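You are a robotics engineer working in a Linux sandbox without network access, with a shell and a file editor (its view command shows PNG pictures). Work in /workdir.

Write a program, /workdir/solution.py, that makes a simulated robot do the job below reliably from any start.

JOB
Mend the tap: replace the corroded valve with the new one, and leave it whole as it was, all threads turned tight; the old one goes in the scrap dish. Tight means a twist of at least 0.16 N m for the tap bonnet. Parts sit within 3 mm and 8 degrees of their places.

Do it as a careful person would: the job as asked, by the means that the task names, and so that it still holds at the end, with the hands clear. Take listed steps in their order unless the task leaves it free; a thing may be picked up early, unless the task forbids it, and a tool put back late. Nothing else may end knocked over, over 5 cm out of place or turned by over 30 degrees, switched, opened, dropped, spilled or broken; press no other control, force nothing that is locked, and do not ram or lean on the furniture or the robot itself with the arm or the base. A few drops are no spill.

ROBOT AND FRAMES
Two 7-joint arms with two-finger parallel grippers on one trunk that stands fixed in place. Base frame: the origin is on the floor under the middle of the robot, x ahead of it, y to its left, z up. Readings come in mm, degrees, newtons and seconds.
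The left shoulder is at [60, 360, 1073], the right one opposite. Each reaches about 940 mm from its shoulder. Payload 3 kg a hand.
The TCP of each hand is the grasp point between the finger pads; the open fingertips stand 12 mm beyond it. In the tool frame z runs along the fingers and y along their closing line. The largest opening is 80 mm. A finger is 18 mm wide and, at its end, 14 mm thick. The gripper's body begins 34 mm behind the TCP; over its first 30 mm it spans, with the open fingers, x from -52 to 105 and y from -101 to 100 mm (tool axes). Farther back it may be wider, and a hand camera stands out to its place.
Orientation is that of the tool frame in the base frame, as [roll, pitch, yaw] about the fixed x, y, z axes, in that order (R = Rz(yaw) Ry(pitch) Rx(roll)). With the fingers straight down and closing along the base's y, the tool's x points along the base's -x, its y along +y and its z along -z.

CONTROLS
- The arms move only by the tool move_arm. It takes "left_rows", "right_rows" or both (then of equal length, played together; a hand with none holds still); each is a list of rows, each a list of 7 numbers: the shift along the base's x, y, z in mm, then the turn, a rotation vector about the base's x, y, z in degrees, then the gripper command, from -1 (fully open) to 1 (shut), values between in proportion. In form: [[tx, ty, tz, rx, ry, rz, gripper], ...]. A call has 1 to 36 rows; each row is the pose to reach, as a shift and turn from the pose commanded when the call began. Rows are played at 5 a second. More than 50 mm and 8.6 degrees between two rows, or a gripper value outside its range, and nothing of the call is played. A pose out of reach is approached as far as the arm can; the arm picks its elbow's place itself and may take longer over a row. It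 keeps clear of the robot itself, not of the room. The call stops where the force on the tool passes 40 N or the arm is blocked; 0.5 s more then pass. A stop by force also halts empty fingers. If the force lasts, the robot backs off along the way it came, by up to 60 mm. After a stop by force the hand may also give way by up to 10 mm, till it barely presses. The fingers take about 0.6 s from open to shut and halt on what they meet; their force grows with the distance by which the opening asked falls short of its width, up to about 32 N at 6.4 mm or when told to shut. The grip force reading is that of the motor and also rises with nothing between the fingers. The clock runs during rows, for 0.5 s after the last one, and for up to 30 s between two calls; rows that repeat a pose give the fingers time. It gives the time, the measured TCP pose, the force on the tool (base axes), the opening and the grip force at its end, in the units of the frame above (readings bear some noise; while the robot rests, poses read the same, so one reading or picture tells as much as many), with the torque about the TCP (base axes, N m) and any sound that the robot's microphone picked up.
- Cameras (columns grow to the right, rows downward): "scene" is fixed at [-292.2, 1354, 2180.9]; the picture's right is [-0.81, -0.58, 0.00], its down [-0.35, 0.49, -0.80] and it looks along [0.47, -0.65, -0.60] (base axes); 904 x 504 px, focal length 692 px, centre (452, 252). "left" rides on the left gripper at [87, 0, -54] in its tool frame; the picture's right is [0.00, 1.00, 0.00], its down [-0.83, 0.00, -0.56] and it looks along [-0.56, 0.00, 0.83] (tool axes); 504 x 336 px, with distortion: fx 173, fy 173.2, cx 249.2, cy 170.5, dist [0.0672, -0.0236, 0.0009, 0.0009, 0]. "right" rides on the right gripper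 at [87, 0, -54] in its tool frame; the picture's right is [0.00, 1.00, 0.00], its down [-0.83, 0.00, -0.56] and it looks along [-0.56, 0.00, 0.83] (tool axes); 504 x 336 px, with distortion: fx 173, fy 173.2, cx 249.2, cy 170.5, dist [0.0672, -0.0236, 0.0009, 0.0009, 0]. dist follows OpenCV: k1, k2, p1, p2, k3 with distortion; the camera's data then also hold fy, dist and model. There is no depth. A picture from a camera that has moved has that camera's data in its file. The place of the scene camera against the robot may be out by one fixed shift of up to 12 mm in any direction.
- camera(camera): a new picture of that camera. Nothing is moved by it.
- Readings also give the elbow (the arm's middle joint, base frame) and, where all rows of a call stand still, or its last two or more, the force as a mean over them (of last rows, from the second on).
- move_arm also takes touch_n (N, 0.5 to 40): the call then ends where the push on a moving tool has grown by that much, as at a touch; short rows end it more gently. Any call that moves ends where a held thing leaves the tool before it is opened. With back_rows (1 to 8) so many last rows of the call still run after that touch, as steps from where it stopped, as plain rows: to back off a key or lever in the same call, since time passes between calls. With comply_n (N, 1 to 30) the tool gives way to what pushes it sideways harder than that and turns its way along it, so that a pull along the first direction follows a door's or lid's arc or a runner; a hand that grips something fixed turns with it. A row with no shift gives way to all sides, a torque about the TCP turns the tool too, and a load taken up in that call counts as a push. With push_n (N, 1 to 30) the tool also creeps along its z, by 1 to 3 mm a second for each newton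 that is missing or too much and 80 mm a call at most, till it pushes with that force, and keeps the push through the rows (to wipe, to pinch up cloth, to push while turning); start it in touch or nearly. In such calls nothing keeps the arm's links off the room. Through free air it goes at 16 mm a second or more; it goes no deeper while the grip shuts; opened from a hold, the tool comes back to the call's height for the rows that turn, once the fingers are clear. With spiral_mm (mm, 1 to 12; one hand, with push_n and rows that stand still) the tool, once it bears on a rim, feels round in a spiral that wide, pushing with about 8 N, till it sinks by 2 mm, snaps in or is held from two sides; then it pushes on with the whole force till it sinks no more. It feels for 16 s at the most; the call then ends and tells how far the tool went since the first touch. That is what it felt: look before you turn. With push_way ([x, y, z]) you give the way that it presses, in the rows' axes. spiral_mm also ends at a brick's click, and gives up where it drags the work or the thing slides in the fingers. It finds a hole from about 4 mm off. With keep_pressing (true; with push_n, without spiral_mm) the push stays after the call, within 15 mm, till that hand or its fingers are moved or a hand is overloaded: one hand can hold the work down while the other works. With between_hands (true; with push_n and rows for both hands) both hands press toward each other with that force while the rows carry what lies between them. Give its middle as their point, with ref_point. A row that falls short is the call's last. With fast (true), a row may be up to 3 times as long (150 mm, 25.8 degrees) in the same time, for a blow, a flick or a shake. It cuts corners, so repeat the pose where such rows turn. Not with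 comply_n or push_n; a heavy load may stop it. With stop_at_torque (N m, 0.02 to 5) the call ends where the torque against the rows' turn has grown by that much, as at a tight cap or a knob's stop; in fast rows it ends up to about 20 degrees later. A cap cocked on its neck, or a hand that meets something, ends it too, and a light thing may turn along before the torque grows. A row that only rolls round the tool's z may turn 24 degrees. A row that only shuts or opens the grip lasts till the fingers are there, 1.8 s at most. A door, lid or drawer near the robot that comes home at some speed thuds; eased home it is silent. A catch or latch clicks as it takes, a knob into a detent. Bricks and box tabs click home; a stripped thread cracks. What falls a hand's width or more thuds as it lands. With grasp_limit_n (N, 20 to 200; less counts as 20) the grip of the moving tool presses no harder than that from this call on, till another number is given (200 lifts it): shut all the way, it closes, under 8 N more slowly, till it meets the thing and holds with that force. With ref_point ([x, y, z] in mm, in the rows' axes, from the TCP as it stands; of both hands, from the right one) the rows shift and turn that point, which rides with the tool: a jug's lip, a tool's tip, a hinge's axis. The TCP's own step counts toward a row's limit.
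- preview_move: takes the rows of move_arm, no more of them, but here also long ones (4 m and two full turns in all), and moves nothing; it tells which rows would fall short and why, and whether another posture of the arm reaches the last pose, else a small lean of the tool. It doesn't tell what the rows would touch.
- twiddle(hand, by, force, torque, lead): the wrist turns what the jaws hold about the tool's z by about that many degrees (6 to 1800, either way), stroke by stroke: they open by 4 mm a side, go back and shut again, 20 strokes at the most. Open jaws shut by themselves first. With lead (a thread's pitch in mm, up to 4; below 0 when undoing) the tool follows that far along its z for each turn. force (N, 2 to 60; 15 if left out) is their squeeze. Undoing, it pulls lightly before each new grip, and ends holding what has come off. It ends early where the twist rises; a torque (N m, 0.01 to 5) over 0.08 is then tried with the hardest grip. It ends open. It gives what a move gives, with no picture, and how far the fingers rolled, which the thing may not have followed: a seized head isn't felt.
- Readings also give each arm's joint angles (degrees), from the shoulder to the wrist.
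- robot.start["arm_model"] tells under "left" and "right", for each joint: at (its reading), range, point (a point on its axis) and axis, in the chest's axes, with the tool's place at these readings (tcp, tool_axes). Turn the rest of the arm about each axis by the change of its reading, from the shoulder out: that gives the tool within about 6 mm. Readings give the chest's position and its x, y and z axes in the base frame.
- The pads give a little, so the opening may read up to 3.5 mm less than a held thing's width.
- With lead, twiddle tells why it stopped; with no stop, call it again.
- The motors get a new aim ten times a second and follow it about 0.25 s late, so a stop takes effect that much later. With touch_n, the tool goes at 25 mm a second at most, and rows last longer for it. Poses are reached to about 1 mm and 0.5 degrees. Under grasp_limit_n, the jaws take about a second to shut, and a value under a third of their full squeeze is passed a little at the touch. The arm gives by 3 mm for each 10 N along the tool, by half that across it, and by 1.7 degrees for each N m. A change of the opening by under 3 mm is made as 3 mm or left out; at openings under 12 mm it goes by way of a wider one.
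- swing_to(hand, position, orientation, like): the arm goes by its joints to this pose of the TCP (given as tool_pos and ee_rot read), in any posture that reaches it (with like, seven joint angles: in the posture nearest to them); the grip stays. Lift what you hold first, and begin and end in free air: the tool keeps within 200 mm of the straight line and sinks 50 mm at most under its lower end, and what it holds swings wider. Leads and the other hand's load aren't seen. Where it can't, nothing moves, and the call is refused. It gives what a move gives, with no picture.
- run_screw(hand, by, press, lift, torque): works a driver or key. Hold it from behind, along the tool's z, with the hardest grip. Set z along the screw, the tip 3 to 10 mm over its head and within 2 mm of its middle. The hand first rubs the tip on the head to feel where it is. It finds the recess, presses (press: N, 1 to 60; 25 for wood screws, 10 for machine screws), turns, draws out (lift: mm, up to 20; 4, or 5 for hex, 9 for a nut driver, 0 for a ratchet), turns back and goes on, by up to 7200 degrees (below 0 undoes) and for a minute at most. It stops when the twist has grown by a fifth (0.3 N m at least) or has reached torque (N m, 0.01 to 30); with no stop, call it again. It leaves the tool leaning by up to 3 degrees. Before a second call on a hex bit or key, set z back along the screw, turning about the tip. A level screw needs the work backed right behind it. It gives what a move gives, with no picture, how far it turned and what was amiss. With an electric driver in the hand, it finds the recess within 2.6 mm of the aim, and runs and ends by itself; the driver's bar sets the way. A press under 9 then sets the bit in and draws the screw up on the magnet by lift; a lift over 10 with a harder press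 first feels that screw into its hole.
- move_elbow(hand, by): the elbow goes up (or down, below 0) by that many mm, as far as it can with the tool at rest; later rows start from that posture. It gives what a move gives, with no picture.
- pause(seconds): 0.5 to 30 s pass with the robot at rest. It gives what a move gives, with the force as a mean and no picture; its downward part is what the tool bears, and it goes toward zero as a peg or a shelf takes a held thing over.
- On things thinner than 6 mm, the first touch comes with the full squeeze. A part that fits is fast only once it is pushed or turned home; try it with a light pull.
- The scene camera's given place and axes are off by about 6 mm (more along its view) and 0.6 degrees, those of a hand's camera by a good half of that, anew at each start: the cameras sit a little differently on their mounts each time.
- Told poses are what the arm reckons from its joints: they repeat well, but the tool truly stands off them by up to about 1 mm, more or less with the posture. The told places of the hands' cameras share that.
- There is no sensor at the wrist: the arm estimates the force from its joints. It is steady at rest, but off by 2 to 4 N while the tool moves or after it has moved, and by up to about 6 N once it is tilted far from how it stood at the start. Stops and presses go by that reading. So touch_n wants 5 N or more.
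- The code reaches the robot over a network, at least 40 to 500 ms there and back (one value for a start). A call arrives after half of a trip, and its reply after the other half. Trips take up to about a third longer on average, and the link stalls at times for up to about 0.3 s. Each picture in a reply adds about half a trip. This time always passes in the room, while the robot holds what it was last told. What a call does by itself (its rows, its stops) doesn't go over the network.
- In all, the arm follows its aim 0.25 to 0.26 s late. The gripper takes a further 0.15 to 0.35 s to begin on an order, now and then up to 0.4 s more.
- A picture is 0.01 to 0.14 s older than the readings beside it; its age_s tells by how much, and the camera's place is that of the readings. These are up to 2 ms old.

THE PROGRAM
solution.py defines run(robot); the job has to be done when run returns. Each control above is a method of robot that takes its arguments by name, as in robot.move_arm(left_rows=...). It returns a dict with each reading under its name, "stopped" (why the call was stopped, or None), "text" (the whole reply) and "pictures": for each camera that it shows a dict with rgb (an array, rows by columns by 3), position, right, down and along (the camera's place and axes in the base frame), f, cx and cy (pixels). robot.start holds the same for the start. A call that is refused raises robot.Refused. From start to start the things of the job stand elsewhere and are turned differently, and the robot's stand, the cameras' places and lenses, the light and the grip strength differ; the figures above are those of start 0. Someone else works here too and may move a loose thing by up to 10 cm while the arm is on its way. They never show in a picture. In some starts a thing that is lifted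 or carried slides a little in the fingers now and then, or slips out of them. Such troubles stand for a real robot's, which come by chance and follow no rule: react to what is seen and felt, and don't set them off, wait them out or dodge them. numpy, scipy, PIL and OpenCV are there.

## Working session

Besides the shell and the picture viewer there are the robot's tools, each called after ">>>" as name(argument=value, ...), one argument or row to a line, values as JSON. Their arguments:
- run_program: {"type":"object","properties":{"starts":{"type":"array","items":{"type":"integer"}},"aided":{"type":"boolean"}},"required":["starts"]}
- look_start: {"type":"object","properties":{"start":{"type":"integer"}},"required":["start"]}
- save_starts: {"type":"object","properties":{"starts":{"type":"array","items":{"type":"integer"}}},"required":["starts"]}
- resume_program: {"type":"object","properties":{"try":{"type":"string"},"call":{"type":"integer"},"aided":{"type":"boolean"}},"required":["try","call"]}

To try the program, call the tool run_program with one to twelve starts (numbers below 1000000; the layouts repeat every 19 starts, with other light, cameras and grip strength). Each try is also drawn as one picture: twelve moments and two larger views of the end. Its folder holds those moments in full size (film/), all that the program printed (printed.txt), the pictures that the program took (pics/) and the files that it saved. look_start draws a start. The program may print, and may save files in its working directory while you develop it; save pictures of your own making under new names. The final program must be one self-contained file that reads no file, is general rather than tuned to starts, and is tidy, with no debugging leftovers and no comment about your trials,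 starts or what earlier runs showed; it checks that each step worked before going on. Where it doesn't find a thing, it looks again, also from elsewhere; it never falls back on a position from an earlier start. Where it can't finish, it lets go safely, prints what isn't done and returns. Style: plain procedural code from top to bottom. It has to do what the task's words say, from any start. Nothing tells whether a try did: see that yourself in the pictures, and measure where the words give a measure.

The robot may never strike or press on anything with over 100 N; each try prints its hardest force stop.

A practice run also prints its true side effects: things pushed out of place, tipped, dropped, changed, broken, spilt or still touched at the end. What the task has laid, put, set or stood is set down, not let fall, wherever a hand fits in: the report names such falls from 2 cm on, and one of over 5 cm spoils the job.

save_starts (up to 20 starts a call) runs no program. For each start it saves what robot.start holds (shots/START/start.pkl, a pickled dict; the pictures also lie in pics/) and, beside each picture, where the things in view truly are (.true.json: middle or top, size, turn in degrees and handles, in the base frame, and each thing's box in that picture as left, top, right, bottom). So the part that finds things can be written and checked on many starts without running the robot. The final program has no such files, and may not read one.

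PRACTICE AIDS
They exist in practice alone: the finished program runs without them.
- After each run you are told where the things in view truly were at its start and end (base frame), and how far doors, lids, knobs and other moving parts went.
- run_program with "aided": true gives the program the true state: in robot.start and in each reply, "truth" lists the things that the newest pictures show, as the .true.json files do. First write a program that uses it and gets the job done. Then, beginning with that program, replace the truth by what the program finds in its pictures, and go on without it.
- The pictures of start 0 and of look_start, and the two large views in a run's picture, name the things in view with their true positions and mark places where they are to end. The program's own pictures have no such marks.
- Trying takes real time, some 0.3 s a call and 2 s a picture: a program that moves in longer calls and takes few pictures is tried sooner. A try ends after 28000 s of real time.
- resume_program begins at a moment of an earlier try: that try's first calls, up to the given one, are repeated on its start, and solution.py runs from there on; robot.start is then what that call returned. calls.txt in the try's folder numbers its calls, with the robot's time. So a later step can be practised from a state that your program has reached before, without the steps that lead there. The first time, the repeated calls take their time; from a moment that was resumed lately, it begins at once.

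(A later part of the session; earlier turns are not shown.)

View /workdir/pics/a.png

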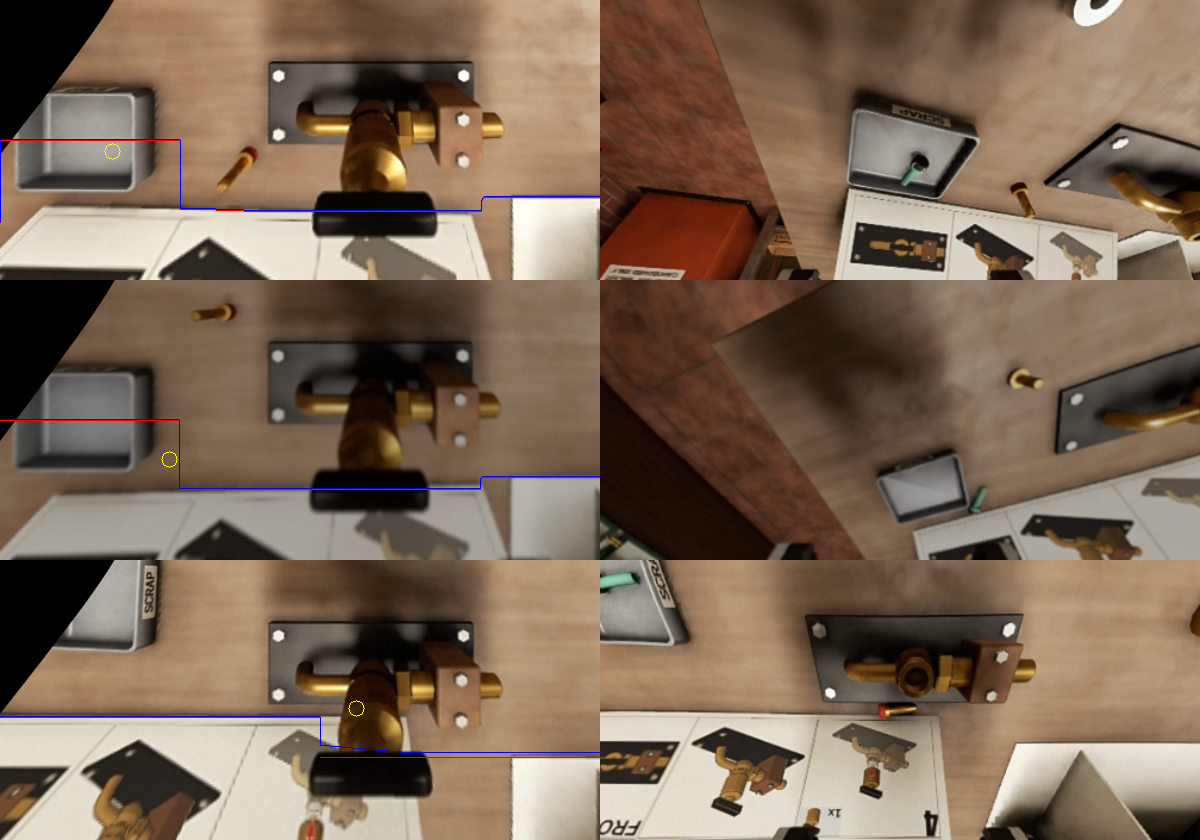

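```bash
cd /workdir; ls; ls src dev; cat build.sh; wc -l src/*; cat src/1_head.py src/2_see.py
```

```text
build.sh
dev
pics
runs
shots
solution.py
src
start0
dev:
a1.py
a2.py
base.py
cm.py
crop.py
e1.py
e2.py
e3.py
e4.py
e5.py
e6.py
e7.py
e8.py
ed.py
ev.py
lib.py
maps.py
mkset.py
mont.py
ol.sh
pl.py
poses.py
seg.sh
seg2.sh
set.pkl
sm.py
src_v1
src_v2
src_v3
stress.py
stress_old.py
t1.py
t2.py
t3.py
t4.py
t5.py
t6.py
t7.py
t8.py
t9.py
tail.py
tr.sh
u1.py
u2.py
u3.py
u4.py
u5.py
u6.py
vis.py
w1.py
w2.py
w3.py
w4.py

src:
1_head.py
2_see.py
3_move.py
4_job.py
#!/bin/sh
cd /workdir; cat src/[0-9]_*.py > solution.py
[ -n "$1" ] && cat dev/tail.py >> solution.py
[ -n "$2" ] && cat dev/$2.py >> solution.py
python -c "import solution" && wc -l solution.py
  142 src/1_head.py
  313 src/2_see.py
  188 src/3_move.py
  452 src/4_job.py
 1095 total
"""Mend the tap: swap the corroded valve for the new one, and put the old one in the scrap dish.

Lengths are in mm and angles in degrees. Unless said otherwise, places are given in the tap's
frame: the origin is on the table under the bonnet, x points away from the table's front edge,
y along the pipe toward the wooden block, and z up. A pose of the hand is [x, y, z, yaw, tilt]:
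at yaw 0 the jaws close along y, and a tilt above 0 points the fingers forward.
"""
import contextlib
import itertools
from types import SimpleNamespace

import cv2
import numpy as np
from scipy import ndimage, optimize
from scipy.spatial.transform import Rotation


# ---------------------------------------------------------------- shapes

def drum(radius, low, high, top_radius=None):
    """Corners of an upright cylinder or cone."""
    angles = np.radians(np.arange(0, 360, 22.5))
    return np.array([[r * np.cos(a), r * np.sin(a), z]
                     for r, z in ((radius, low), (top_radius or radius, high)) for a in angles])


def box(*ranges):
    """All the points with these coordinates."""
    return np.array(list(itertools.product(*ranges)), float)


def valve(name, colour, washer, hold):
    return SimpleNamespace(
        name=name, pieces=[(colour, drum(8.5, 6, 10)), (colour, drum(4, 10, 44)), (washer, drum(8.3, 0, 6))],
        height=44, rests=(0, 97), hold=hold, width=8, yaw=0, waist=(33, 8), seat=58, caught=73, under=78)


# pieces: convex pieces with their colours. rests: the pitches at which the thing can lie.
# hold, width, yaw: the height of the TCP over its foot, the opening and the hand's yaw when it is put in.
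# waist: the same height and opening for taking it when it has fallen over.
# seat: the height of its foot on the tap. caught: the height below which the tap guides it.
# under: the height of the tap without it.
NEW_VALVE = valve('new valve', 'brass', 'brass', 36)
OLD_VALVE = valve('corroded valve', 'green', 'dark', 37)
BUSH = SimpleNamespace(
    name='guide bush', pieces=[('white', drum(12, 7, 19)), ('white', drum(8.7, 0, 7)),
                               ('black', drum(4.7, 0, 0)), ('black', drum(4.7, 19, 19))],
    height=19, rests=(0, 90), hold=21.5, width=24, yaw=0, waist=(13, 24), seat=71, caught=95, under=102)
BONNET = SimpleNamespace(
    name='bonnet', pieces=[('brass', drum(17.7, 0, 36)), ('brass', drum(9, 36, 52, 5)), ('black', drum(13, 0, 0)),
                           ('dark', drum(6, -25.5, 25.5)[:, [0, 2, 1]] + [0, 0, 58])],
    height=64, rests=(0, 90, 113), hold=57, width=12, yaw=-90, waist=(30, 35), seat=76, caught=87, under=102)
DISH = SimpleNamespace(
    name='scrap dish', pieces=[('grey', box((-54, 54), (-44, 44), (0, 22)))], height=22, rests=(0,))
DISH_RIM = np.vstack([box((-54, 54), np.linspace(-44, 44, 7), (22,)), box(np.linspace(-38, 38, 6), (-44, 44), (22,))])
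THINGS = (DISH, BONNET, BUSH, NEW_VALVE, OLD_VALVE)

TAP = [('grey', box((-38, 38), (-96, 96), (0, 11))), ('brass', box((-12, 12), (-80, 102), (11, 66))),
       ('brass', box((-25, 25), (45, 80), (11, 73))), ('brass', drum(18, 11, 78))]
BOLTS = np.vstack([box((-28, 28), (-88, 88), (11.3,)), box((-14, 14), (62,), (71.3,))])
BOLT_RADII = (5.3, 5.3, 5.3, 5.3, 4.2, 4.2)
PLATE_TOP = 8.5
DISH_FLOOR = 4
TIGHT_TOP = 134          # top of the bonnet's handle when it is screwed home
PITCH = 1.5              # of the bonnet's thread
TWIST = 0.45             # N m at which the bonnet counts as tight, well over the noise of the reading
TRIES = 10               # for each step
TABLE_RANGE = (660, 820)  # heights over the floor at which the table is looked for
TALLEST = 280            # nothing on the table is taller
LEAFLET_SLOPE = 4        # the leaflets lean back: they rise this much for each mm

# The hand without its fingers, in the tool frame: body, side box, camera and wrist.
HAND = np.vstack([box((-22, -7, 7, 22), np.linspace(-102, 102, 18), (-34,)),
                  box((-32, 32), np.linspace(-102, 102, 9), (-70, -105)),
                  box((-54, -38), (-16, 0, 16), (-40, -88)),
                  box((40, 56, 72, 90), (-16, 0, 16), (-46,)), box((108,), (-16, 0, 16), (-70,)),
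                  drum(90, -110, -150), drum(60, -200, -260)])
FINGERTIPS = 12          # how far they stand beyond the TCP
FINGER_WIDTH = 18
SHOULDER = np.array([60, 360, 1073])

# Spots in the base frame from which the tap is looked for.
STANDS = ((650, 120), (430, 100), (450, 330), (650, 330), (500, -100))
# Spots and yaws from which the table is searched.
LOOKOUTS = ((-100, -100, 0), (-100, 100, 0), (40, 0, -90), (40, -60, 45), (-60, -280, -20), (-60, 260, 0), (-180, 0, 0))

# The map of the table has one cell a millimetre.
MAP_X, MAP_Y = np.arange(-380, 260), np.arange(-520, 560)
MAP_CORNER = np.array([MAP_X[0], MAP_Y[0]])

now = SimpleNamespace()


class Stuck(Exception):
    """The job cannot go on."""


class Mishap(Stuck):
    """A step went wrong in a way that another attempt may mend."""


def spin(yaw, pitch=0):
    return Rotation.from_euler('ZY', [yaw, pitch], degrees=True)


def heading(yaw):
    return np.array([np.cos(np.radians(yaw)), np.sin(np.radians(yaw))])


def to_base(points, frame=None):
    frame = now.frame if frame is None else frame
    return np.asarray(points, float) @ spin(frame[3]).as_matrix().T + frame[:3]


def from_base(points):
    return (np.asarray(points, float) - now.frame[:3]) @ spin(now.frame[3]).as_matrix()


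def placed(thing, place):
    """The pieces of a thing whose middle is at place = [x, y, z, yaw, pitch]."""
    turn = spin(place[3], place[4]).as_matrix()
    return [(colour, (corners - [0, 0, thing.height / 2]) @ turn.T + place[:3]) for colour, corners in thing.pieces]


def corners_of(thing, place):
    return np.vstack([corners for _, corners in placed(thing, place)])


def in_dish(point, margin=0):
    """Whether a point lies within the dish's walls."""
    if DISH.place is None:
        return False
    return (abs(spin(-DISH.place[3]).apply(point[:3] - DISH.place[:3])) < np.add([50, 40, 22], margin)).all()


def obstacles(but=()):
    """The pieces of the tap and of the loose things whose place is known."""
    pieces = TAP + [('brass', drum(27 if now.stack > 110 else 13, 78, now.stack))]
    for thing in THINGS:
        if thing.place is not None and thing not in but:
            pieces += placed(thing, thing.place)
    return pieces

# ---------------------------------------------------------------- pictures

def camera_of(picture, mount=None):
    """Place and axes of a hand camera in the base frame, corrected for how it sits on its mount."""
    mount = now.mount if mount is None else mount
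    axes = np.array([picture['right'], picture['down'], picture['along']], float)
    return (picture['position'] + mount[:3] @ axes,
            Rotation.from_rotvec(mount[3:], degrees=True).as_matrix().T @ axes)


def project(picture, points, mount=None):
    """Pixels of points in the base frame."""
    origin, axes = camera_of(picture, mount)
    local = (points - origin) @ axes.T
    depth = np.maximum(local[..., 2], 1e-3)
    x, y = local[..., 0] / depth, local[..., 1] / depth
    k1, k2, p1, p2, k3 = picture['dist']
    r2 = np.minimum(x * x + y * y, 3.2)
    scale = 1 + r2 * (k1 + r2 * (k2 + r2 * k3))
    x, y = (x * scale + 2 * p1 * x * y + p2 * (r2 + 2 * x * x),
            y * scale + 2 * p2 * x * y + p1 * (r2 + 2 * y * y))
    return np.stack([picture['f'] * x + picture['cx'], picture['fy'] * y + picture['cy']], -1)


def sample(image, pixels):
    pixels = np.clip(pixels, -10, 10000).astype(np.float32)
    return cv2.remap(image, pixels[..., 0], pixels[..., 1], cv2.INTER_LINEAR)


def unhidden(picture):
    """1 where the picture isn't taken up by the hand, else 0."""
    rows, columns = np.indices(picture['rgb'].shape[:2])
    below, aside = rows - picture['cy'], abs(columns - picture['cx'])
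    return ((below < 32) | (below < 115) & (aside < 52) & picture.get('open', True)).astype(np.float32)


def tap_guesses(picture):
    """The frames [x, y, z, yaw] that look most like the tap's plate in a picture."""
    blue = np.log(picture['rgb'][..., 2].astype(np.float32) + 25)
    red = np.log(picture['rgb'][..., 0].astype(np.float32) + 25)
    spots = cv2.GaussianBlur(blue, (0, 0), 1) - cv2.GaussianBlur(blue, (0, 0), 2.2)
    spots *= unhidden(picture)
    peaks = np.argwhere((spots == ndimage.maximum_filter(spots, 5)) & (spots > 0.02))
    peaks = peaks[np.argsort(-spots[tuple(peaks.T)])[:250], ::-1].astype(float)
    if len(peaks) < 2:
        return []
    matrix = np.array([[picture['f'], 0, picture['cx']], [0, picture['fy'], picture['cy']], [0, 0, 1]])
    origin, axes = camera_of(picture)
    flat = cv2.undistortPoints(peaks[:, None], matrix, np.array(picture['dist'], float))[:, 0]
    rays = np.c_[flat, np.ones(len(flat))] @ axes
    rays = rays[rays[:, 2] < -0.5]
    rays /= -rays[:, 2:]

    # Any two spots may be the bolts at the ends of a long side: their distance then gives the height.
    first, second = np.nonzero(~np.eye(len(rays), dtype=bool))
    along = rays[second] - rays[first]
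    depth = (BOLTS[1, 1] - BOLTS[0, 1]) / np.linalg.norm(along, axis=1)
    table = origin[2] - depth - BOLTS[0, 2]
    keep = (table > TABLE_RANGE[0]) & (table < TABLE_RANGE[1]) & (along[:, 1] > 0)
    if not keep.any():
        return []
    y = np.tile(along[keep] / np.linalg.norm(along[keep], axis=1)[:, None], (2, 1))
    x = np.cross(y, [0, 0, 1])
    corners = np.tile(origin + rays[first[keep]] * depth[keep, None], (2, 1))
    sides = np.repeat(BOLTS[[0, 2], 0], keep.sum())[:, None]
    middles = corners - sides * x - BOLTS[0, 1] * y - [0, 0, BOLTS[0, 2]]

    def at(image, points):
        points = (middles[:, None] + points[:, :1] * x[:, None] + points[:, 1:2] * y[:, None]
                  + points[:, 2:] * [0, 0, 1])
        return sample(image, project(picture, points))

    def stronger(image, points, others, by):
        return np.clip((at(image, points) - at(image, others)) / by, 0, 1)

    long, short = box((-1, 1), (-70, -50, -30, -10, 10, 30, 50, 70), (10,)), box((-15, 0, 15), (-1, 1), (10,))
    rim = np.vstack([long * [31, 1, 1], short * [1, 90, 1]])
    outside = np.vstack([long * [47, 1, 1], short * [1, 106, 1]])
    pipe = box((0,), (-55, -40, -25, 0, 25), (58,))
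    edge = stronger(red, outside, rim, 0.4).mean(1)
    bolts = np.minimum(stronger(blue, BOLTS[:4], BOLTS[:4] * [1, 0.86, 1], 0.3),
                       stronger(blue, BOLTS[:4], BOLTS[:4] * [0.55, 1, 1], 0.3)).mean(1)
    block = np.clip(at(ndimage.maximum_filter(spots, 3), BOLTS[4:]) / 0.08, 0, 1).mean(1)
    brass = np.clip((at(red - blue, pipe) - np.median(at(red - blue, outside), axis=1)[:, None]) / 0.3, 0, 1).mean(1)
    scores = 0.4 * edge + 0.3 * bolts + 0.15 * block + 0.15 * brass
    return [np.array([*middles[k], np.degrees(np.arctan2(x[k, 1], x[k, 0]))])
            for k in np.argsort(-scores)[:6] if scores[k] > 0.55]


def find_bolt(picture, number, reach):
    """The pixel of a bolt that lies within reach of where it should, or None."""
    radius, cell = BOLT_RADII[number], 0.5
    inner = np.arange(-radius - 3, radius + 3 + cell / 2, cell)
    outer = inner[0] - reach + cell * np.arange(len(inner) + round(2 * reach / cell))
    pixels = project(picture, to_base(BOLTS[number] + box(outer, outer, (0,)))).reshape(len(outer), -1, 2)
    if sample(unhidden(picture), pixels).min() < 1:
        return None
    distance = np.hypot(*np.meshgrid(inner, inner))
    disc = np.clip((radius - distance) / 2 + 0.5, 0, 1).astype(np.float32)
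    match = cv2.matchTemplate(sample(picture['rgb'][..., 2].astype(np.float32), pixels), disc,
                              cv2.TM_CCOEFF_NORMED, mask=(distance <= radius + 3).astype(np.float32))
    match = np.nan_to_num(match, posinf=0, neginf=0)
    i, j = np.unravel_index(match.argmax(), match.shape)
    if min(i, j) == 0 or max(i, j) == len(match) - 1 or match[i, j] < 0.8:
        return None
    peak = [k + (c - a) / 2 / max(2 * b - a - c, 1e-6)
            for k, (a, b, c) in ((i, match[i - 1:i + 2, j]), (j, match[i, j - 1:j + 2]))]
    return project(picture, to_base(BOLTS[number] + [peak[0] * cell - reach, peak[1] * cell - reach, 0]))


def calibrate(pictures, felt=False):
    """Fit the tap's frame and the camera's mount to the bolts; tell how many bolts fit.

    With felt, the height of the frame is known by touch and stays."""
    for reach in (10, 5, 3):
        found = [(picture, number, find_bolt(picture, number, reach))
                 for picture in pictures for number in range(len(BOLTS))]
        found = [bolt for bolt in found if bolt[2] is not None]
        if len(found) < 3:
            return 0
        start = np.r_[now.frame, np.zeros(6)]
        weights = [0, 0, 10 if felt else 0, 0] + [0.08] * 3 + [0.7] * 3

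        def errors(guess):
            points = to_base(BOLTS, guess[:4])
            return np.concatenate([project(picture, points[number], guess[4:]) - pixel
                                   for picture, number, pixel in found] + [weights * (guess - start)])

        fit = optimize.least_squares(errors, np.r_[now.frame, now.mount], loss='soft_l1', f_scale=0.5)
        now.frame, now.mount = fit.x[:4], fit.x[4:]
    return int((np.linalg.norm(fit.fun[:-10].reshape(-1, 2), axis=1) < 1.5).sum())


def spot_tap(picture):
    """Set the frame to the tap, if the picture shows it with at least four of its bolts."""
    best = 3, now.frame
    for frame in tap_guesses(picture):
        now.frame, now.mount = frame, np.zeros(6)
        count = calibrate([picture])
        if count > best[0]:
            best = count, now.frame
    now.frame, now.mount = best[1], np.zeros(6)
    return best[0] > 3


def top_view(picture):
    """A picture as it falls on the table's map: where it shows wood or paper, and how much of each colour."""
    logs = np.log(cv2.GaussianBlur(picture['rgb'].astype(np.float32), (0, 0), 0.7) + 6)
    x, y, z = np.broadcast_arrays(MAP_X[:, None], MAP_Y, 0)
    pixels = project(picture, to_base(np.stack([x, y, z], -1)))
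    seen = sample(unhidden(picture), pixels) > 0.99
    tones = sample(logs @ np.float32([[1, 1, 1], [0, -1, 0], [0, 0, -1]]), pixels)

    # Colours are judged against the lit wood in front of the tap and the grey of its plate.
    if now.wood is None:
        bare = tones[seen & (abs(x + 100) < 50) & (abs(y - 50) < 300)]
        now.wood = np.median(bare[bare[:, 0] >= np.median(bare[:, 0])], axis=0)
        now.neutral = min(np.median(tones[(abs(x + 29) < 5) & (abs(y + 15) < 55), 2]) - now.wood[2], -0.15)
    light, red, warm = np.moveaxis(tones - now.wood, -1, 0)
    paper = warm < 0.8 * now.neutral

    # Glare makes the wood paler and shade makes it warmer, so things are also set against the wood near them.
    warm = warm + 0.3 * np.maximum(light, -1.2)
    wood = seen & (abs(warm) < 0.2) & (red + 0.1 * light < 0.13) & (light > -1.2) & ~paper
    weight = wood.astype(np.float32)
    warm, light = (image - cv2.blur(image * weight, (61, 61)) / (cv2.blur(weight, (61, 61)) + 0.02)
                   for image in (warm, light))
    grey = np.clip((0.3 * np.maximum(light - 0.4, 0) - warm - 0.07) / 0.1, 0, 1)
    black = np.clip((-0.7 * light - warm - 0.7) / 0.4, 0, 1)
    view = SimpleNamespace(
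        eye=from_base(camera_of(picture)[0]), seen=seen, wood=wood, paper=paper,
        brass=np.clip((warm - 0.1) / 0.2, 0, 1), green=np.clip((-red - 0.3) / 0.2, 0, 1), grey=grey,
        black=black, dark=np.maximum(grey, black))

    # The plate is glossy and its bolts are bright, so it takes more to count as white there.
    gloss = np.zeros(seen.shape, np.uint8)
    paint(gloss, MAP_CORNER, cast(view, TAP[0][1]))
    for bolt in BOLTS:
        paint(gloss, MAP_CORNER, cast(view, bolt + drum(6, 0, 0)), 3)
    view.white = grey * np.clip((light + 0.5 - 0.45 * gloss) / 0.4, 0, 1)
    return view


def cast(view, points):
    """Where points appear on the table, seen from the camera."""
    return view.eye[:2] + (points[:, :2] - view.eye[:2]) * view.eye[2] / np.maximum(view.eye[2] - points[:, 2:], 10)


def paint(mask, corner, outline, value=1):
    hull = cv2.convexHull(np.round((outline - corner)[:, ::-1] * 16).astype(np.int32))
    cv2.fillConvexPoly(mask, hull, value, shift=4)


def in_sight(view, thing=None):
    """The cells of the map that a view shows, without the floor and what known things cover.

    A thing that is looked for still shows in front of those of another colour."""
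    colour = thing and thing.pieces[0][0]
    alike, other = np.zeros((2, *view.seen.shape), np.uint8)
    for tone, corners in obstacles([thing]):
        if tone != 'grey' or colour in (tone, None):
            paint(alike if colour in (tone, None) else other, MAP_CORNER, cast(view, corners))
    if thing:
        other[getattr(view, colour) > 0.5] = 0
    if thing is BUSH:
        labels, _ = ndimage.label((view.white > 0.5) | (MAP_X[:, None] >= now.wall))
        alike[labels == labels[-1, 0]] = 1
        if DISH.place is not None:
            paint(alike, MAP_CORNER, cast(view, corners_of(DISH, DISH.place)))
    return view.seen & ~now.floor & (cv2.dilate(alike, np.ones((9, 9), np.uint8)) == 0) & (other == 0)


def likeness(thing, place, view, sight):
    """How well a thing at this place accounts for the colours in and round its outline, 0 to 1."""
    pieces = sorted(placed(thing, place), key=lambda piece: -np.linalg.norm(piece[1].mean(0) - view.eye))
    outlines = [cast(view, corners) for _, corners in pieces]
    rim = 12 if thing is DISH else 6
    low = np.floor(np.vstack(outlines).min(0)).astype(int) - rim - MAP_CORNER
    high = np.ceil(np.vstack(outlines).max(0)).astype(int) + rim + 1 - MAP_CORNER
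    if (low < 0).any() or (high > sight.shape).any():
        return 0
    window = np.s_[low[0]:high[0], low[1]:high[1]]
    labels = np.zeros(high - low, np.uint8)
    for number, outline in enumerate(outlines):
        paint(labels, MAP_CORNER + low, outline, number + 1)
    inside = (labels > 0) & sight[window]
    around = (cv2.dilate(labels, np.ones((2 * rim + 1,) * 2, np.uint8)) > 0) & (labels == 0) & sight[window]
    hits = sum(getattr(view, colour)[window][inside & (labels == number + 1)].sum()
               for number, (colour, _) in enumerate(pieces))
    hidden = (labels > 0).sum() - inside.sum()
    return hits / (inside.sum() + 0.7 * hidden + getattr(view, thing.pieces[0][0])[window][around].sum())


def climb(score, place, steps):
    """The best score near a place, and where; what has a step of 0 stays."""
    moves = np.diag(steps)[np.flatnonzero(steps)]
    fit = optimize.minimize(lambda x: -score(place + x @ moves), np.zeros(len(moves)), method='Nelder-Mead',
                            options=dict(initial_simplex=np.eye(len(moves) + 1, len(moves), -1), xatol=0.08, fatol=0.01))
    return -fit.fun, place + fit.x @ moves


def guesses(thing, eye, spot, heights, pitches):
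    """Places at which the first piece of a thing would appear at this spot of the map."""
    offset = thing.height / 2 - thing.pieces[0][1][:, 2].mean()
    for z, pitch in itertools.product(heights, pitches):
        for yaw in range(0, 360, 30) if pitch else range(0, 180, 20) if thing in (BONNET, DISH) else (0,):
            axis = spin(yaw, pitch).apply([0, 0, offset])
            yield np.array([*spot + (eye[:2] - spot) * (z - axis[2]) / eye[2] + axis[:2], z, yaw, pitch])


def propped(place):
    """Whether the tap or the dish could hold a thing up at this place."""
    on_tap = (abs(place[:2]) < [55, 115]).all()
    return place[2] > 12 and (on_tap or in_dish(place, 20) and abs(place[4]) < 110)


def find(thing, views, fallen=False):
    """How well the views agree on a place for a thing, and that place. One that has fallen may lean on another."""
    sights = [in_sight(view, thing) for view in views]

    def score(place):
        return np.prod([likeness(thing, place, *pair) for pair in zip(views, sights)]) ** (1 / len(views))

    colour, corners = thing.pieces[0]
    size, eye = int(np.ptp(corners[:, 1])), views[0].eye
    shown = (getattr(views[0], colour) * sights[0]).astype(np.float32)
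    blobs = cv2.blur(shown, (size, size)) - cv2.blur(shown, (size * 2 + 15, size * 2 + 15))
    blobs[~now.table] = 0
    fits = []
    for _ in range(4):
        cell = np.array(np.unravel_index(blobs.argmax(), blobs.shape))
        if blobs[tuple(cell)] < 0.12:
            break
        cv2.circle(blobs, (int(cell[1]), int(cell[0])), size + 15, 0, -1)
        spot = cell + MAP_CORNER
        grounds = [DISH_FLOOR if in_dish(np.r_[spot, 0]) and thing is not DISH else 0]
        grounds += [PLATE_TOP] * (fallen and bool((abs(spot) < [65, 125]).all()))
        for ground, pitch in itertools.product(grounds, thing.rests):
            height = ground - corners_of(thing, [0, 0, 0, 0, pitch])[:, 2].min()
            starts = list(guesses(thing, eye, spot, [height], [pitch]))
            best = np.argmax([score(start) for start in starts])
            for start in starts[best % 3::3]:
                fits.append(climb(score, start, [4, 4, 0, 12 * (len(starts) > 1), 0]))
        if fallen:
            starts = guesses(thing, eye, spot, range(15, 111, 15), (0, 50, 90, 130))
            for start in sorted(filter(propped, starts), key=score)[-3:]:
                quality, place = climb(score, start, [4, 4, 6, 15, 15])
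                if propped(place):
                    fits.append((0.93 * quality, np.r_[place[:3], place[3] + 180 * (place[4] < 0), abs(place[4])]))
    fits = [fit for fit in fits if fit[0] and now.table[tuple(fit[1][:2].astype(int) - MAP_CORNER)]]
    return max(fits, key=lambda fit: fit[0] - np.linalg.norm(fit[1][:2] - eye[:2]) / 1500, default=(0, None))


def map_table(views):
    """Note the table top, the floor beside it, and the foot of the leaflets that stand at its back."""
    def opened(mask, size):
        return cv2.morphologyEx(mask.astype(np.uint8), cv2.MORPH_OPEN, np.ones(size, np.uint8)) > 0

    sights = [in_sight(view) for view in views]
    wood = opened(np.any([view.wood & sight for view, sight in zip(views, sights)], 0), (9, 9))
    paper = opened(np.any([view.paper & sight for view, sight in zip(views, sights)], 0) & ~wood, (21, 61))
    paper[MAP_X < 40] = False
    paper[-1] = True
    now.wall = ndimage.grey_opening(ndimage.minimum_filter1d(MAP_X[paper.argmax(0)], 61), 201)
    ahead = MAP_X[:, None] < now.wall
    labels, _ = ndimage.label(wood & ahead)
    table = np.zeros(wood.shape, np.uint8)
    paint(table, 0, np.argwhere(labels == 1 + np.bincount(labels.ravel())[1:].argmax()))
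    now.inland = ndimage.distance_transform_edt(np.pad(table, 1))[1:-1, 1:-1]
    now.table = (now.inland > 4) & ahead
    now.floor = ~now.table & (MAP_X[:, None] < now.wall - 10)
```

```bash
cd /workdir; cat src/3_move.py
```

```text
# ---------------------------------------------------------------- moving

def pose_to_base(pose):
    return np.r_[to_base(pose[:3]), pose[3] + now.frame[3], pose[4]]


def pose_from_base(pose):
    return np.r_[from_base(pose[:3]), pose[3] - now.frame[3], pose[4]]


def attitude(pose):
    return spin(pose[3], 180 - pose[4])


def raised(pose, by):
    return np.add(pose, [0, 0, by, 0, 0])


def reading(name):
    return now.reply[f'{now.hand}_{name}']


def here():
    """The pose that the hand was last told to take."""
    return pose_from_base(now.aim)


def measured():
    """The pose that the hand reads."""
    _, y, z = Rotation.from_euler('xyz', reading('ee_rot'), degrees=True).as_matrix().T
    yaw = np.degrees(np.arctan2(-y[0], y[1]))
    tilt = np.degrees(np.arctan2(z[0] * y[1] - z[1] * y[0], -z[2]))
    return pose_from_base([*reading('tool_pos'), now.aim[3] + (yaw - now.aim[3] + 180) % 360 - 180, tilt])


def start_from_reading():
    now.aim = pose_to_base(measured())
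    now.turn = Rotation.from_euler('xyz', reading('ee_rot'), degrees=True)


def rows_to(poses):
    rows = [[*pose[:3] - now.aim[:3], *(attitude(pose) * now.turn.inv()).as_rotvec(degrees=True), 1 - now.gap / 40]
            for pose in map(pose_to_base, poses)]
    return {now.hand + '_rows': np.array(rows).tolist()}


def play(poses, **stops):
    """Run along a straight leg in one call; tell whether a touch or a twist ended it."""
    start, end = here(), poses[-1]
    now.reply = now.robot.move_arm(**rows_to(poses), **stops)
    stopped = now.reply['stopped']
    if stopped and (end != start).any():
        way = end - start
        end = start + way * np.clip((measured() - start) @ way / (way @ way), 0, 1)
    now.aim = pose_to_base(end)
    now.turn = attitude(now.aim)
    astray = np.linalg.norm((measured() - end)[:3]) > 8
    if astray:
        start_from_reading()
    if now.held and (reading('finger_gap') < 3 or 'left the tool' in (stopped or '')):
        thing, now.held = now.held, None
        thing.fell_at = here()[:2]
        raise Mishap(f'the {thing.name} slipped out of the fingers')
    if astray or stopped and not stops:
        raise Mishap(f'the hand did not get to its aim ({stopped or "out of reach"})')
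    return bool(stopped)


def move(pose, step=None, turn=None, settle=0, **stops):
    """Go straight to a pose by so many mm and degrees a row; tell whether a touch or a twist ended it."""
    start, pose = here(), np.array(pose, float)
    way = pose - start
    roll = abs(way[[0, 1, 2, 4]]).max() < 0.01
    step, turn = step or (25 if now.held else 40), turn or (19 if roll else 8)
    count = int(np.ceil(max(np.linalg.norm(way[:3]) / step, np.hypot(*way[3:]) / turn) - 0.001))
    poses = [start + way * (k + 1) / count for k in range(count)] + [pose] * settle
    size = min(36, int(175 / turn)) if np.hypot(*way[3:]) > 175 else 36
    return any(play(poses[k:k + size], **stops) for k in range(0, len(poses), size))


def lower(height, step=2.5):
    """Go straight down to a height, feeling for a touch; tell whether there was one."""
    return move(raised(here(), height - here()[2]), step, touch_n=6) or measured()[2] > height + 2.5


def jaws(gap):
    """Ask for an opening, and tell the one that the jaws come to."""
    if gap != now.gap:
        now.gap, now.held = gap, None
        play([here()])
    return reading('finger_gap')


def hold(thing, place, swing=0):
    """Note that the jaws hold a thing at this place, and by how much the hand should tilt to set it down."""
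    now.load = (corners_of(thing, place) - here()[:3]) @ attitude(here()).as_matrix()
    now.foot = spin(*place[3:]).apply([0, 0, -1]) @ attitude(here()).as_matrix()
    now.held, now.level, thing.place = thing, here()[4] + swing, None


def picture():
    return dict(now.robot.camera(camera=now.hand)['pictures'][now.hand], open=now.gap == 80)


# ---------------------------------------------------------------- planning

def attitudes(poses):
    return Rotation.from_euler('ZY', np.c_[poses[:, 3], 180 - poses[:, 4]], degrees=True).as_matrix()


def in_reach(poses):
    """For each pose, whether the left arm can take it, and rise from it."""
    x, y, z = (to_base(poses[:, :3] - 207 * attitudes(poses)[..., 2]) - SHOULDER).T
    twist = poses[:, 3] + now.frame[3] - np.degrees(np.arctan2(y, x))
    spans = np.hypot(np.hypot(x, y) - 88, [z, np.maximum(z, now.frame[2] + 400 - SHOULDER[2])])
    return (spans.min(0) > 265) & (spans.max(0) < 712) & (twist > -180) & (twist < 95)


def tilt_range(height):
    """How far the hand can tilt either way with the TCP this high over the table."""
    return -35 - 0.75 * height, 24 + 0.55 * height


def room(poses, gaps, but=()):
    """For each pose, how far the hand and its load keep from things, coming from above; below 0 they may touch."""
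    fingers = box((-9, 0, 9), (-14, -0.1, 0.1, 14), (FINGERTIPS, -4, -20))
    points = np.tile(np.vstack([fingers, HAND] + ([now.load] if now.held else [])), (len(poses), 1, 1))
    points[:, :len(fingers), 1] += np.sign(fingers[:, 1]) * np.reshape(gaps, (-1, 1)) / 2
    points = points @ attitudes(poses).transpose(0, 2, 1) + poses[:, None, :3]
    x, y, z = np.moveaxis(points, -1, 0)
    leaflets = np.maximum(np.interp(y, MAP_Y, now.wall) + z / LEAFLET_SLOPE - x, z - TALLEST).min(1)
    over_table = z[:, len(fingers):len(fingers) + len(HAND)].min(1)
    solid = np.where(over_table < 0, over_table, np.inf)
    solids = [corners for _, corners in obstacles([DISH, *but])]
    if DISH.place is not None:
        solids += list(spin(DISH.place[3]).apply(DISH_RIM)[:, None] + [*DISH.place[:2], 0])
    for corners in solids:
        low, high = corners.min(0), corners.max(0)
        beside = abs(points - (low + high) / 2) - np.maximum((high - low) / 2, 8)
        solid = np.minimum(solid, np.maximum(beside[..., :2].max(-1), z - high[2]).min(1))
    return np.min([leaflets, solid, 5 * solid - 12], axis=0)


def choose(plans, costs, gaps, but=()):
    """Of plans, each a row of poses, the number of the one in reach with the most room for its cost; and that room."""
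    plans = np.array(plans, float)
    rooms = np.full(len(plans), -np.inf)
    near = np.all([in_reach(poses) for poses in plans.transpose(1, 0, 2)], axis=0)
    if near.any():
        gaps = np.broadcast_to(gaps, len(plans))[near]
        rooms[near] = np.min([room(poses, gaps, but) for poses in plans[near].transpose(1, 0, 2)], axis=0)
    for k in np.argsort(costs - np.minimum(rooms, 15))[:min(near.sum(), 20)]:
        way = [*np.linspace(here(), raised(plans[k, 0], 60), 6)[1:], *plans[k]]
        way = list(itertools.takewhile(lambda pose: abs(pose[3] - here()[3]) < 165, way))
        if 'fall short' not in now.robot.preview_move(**rows_to(way))['text']:
            return k, rooms[k]
    return None, -np.inf


def travel(pose, settle=0):
    """Go to a pose: straight up, across as low as there is room for, and straight down."""
    way = np.linspace(here(), pose, 25)
    way[:, 2] = way[:, 2].max()
    if abs(way[0] - way[-1]).max() > 3:
        while way[0, 2] < TALLEST + 80 and room(way, reading('finger_gap')).min() < 12:
            way[:, 2] += 10
        move(way[0])
        move(way[-1])
    move(pose, settle=settle)


def free_spot(thing):
    """A spot on the table, clear of the tap and of other things, at which the hand can turn over a thing."""
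    spots = box(range(-220, 61, 20), range(-340, 341, 20))
    cells = tuple((spots - MAP_CORNER).astype(int).T)
    inland = now.inland[cells] * now.table[cells]
    spots, inland = spots[inland > 45], inland[inland > 45]
    costs = np.linalg.norm(spots, axis=1) / 60 + np.maximum(130 - inland, 0) / 15
    others = [other.place[:2] for other in THINGS if other is not thing and other.place is not None]
    for spot in others + [(0, -60), (0, 60)]:
        costs += np.maximum((220 if thing is BONNET else 170) - np.linalg.norm(spots - spot, axis=1), 0) / 20
    plans = [[[*spot, thing.hold, yaw, 0] for yaw in (-90, -60, -30, 0)] for spot in spots]
    best, spare = choose(plans, costs, 70, [thing])
    if spare < 0:
        raise Stuck(f'there is no free spot for the {thing.name}')
    return spots[best]
```

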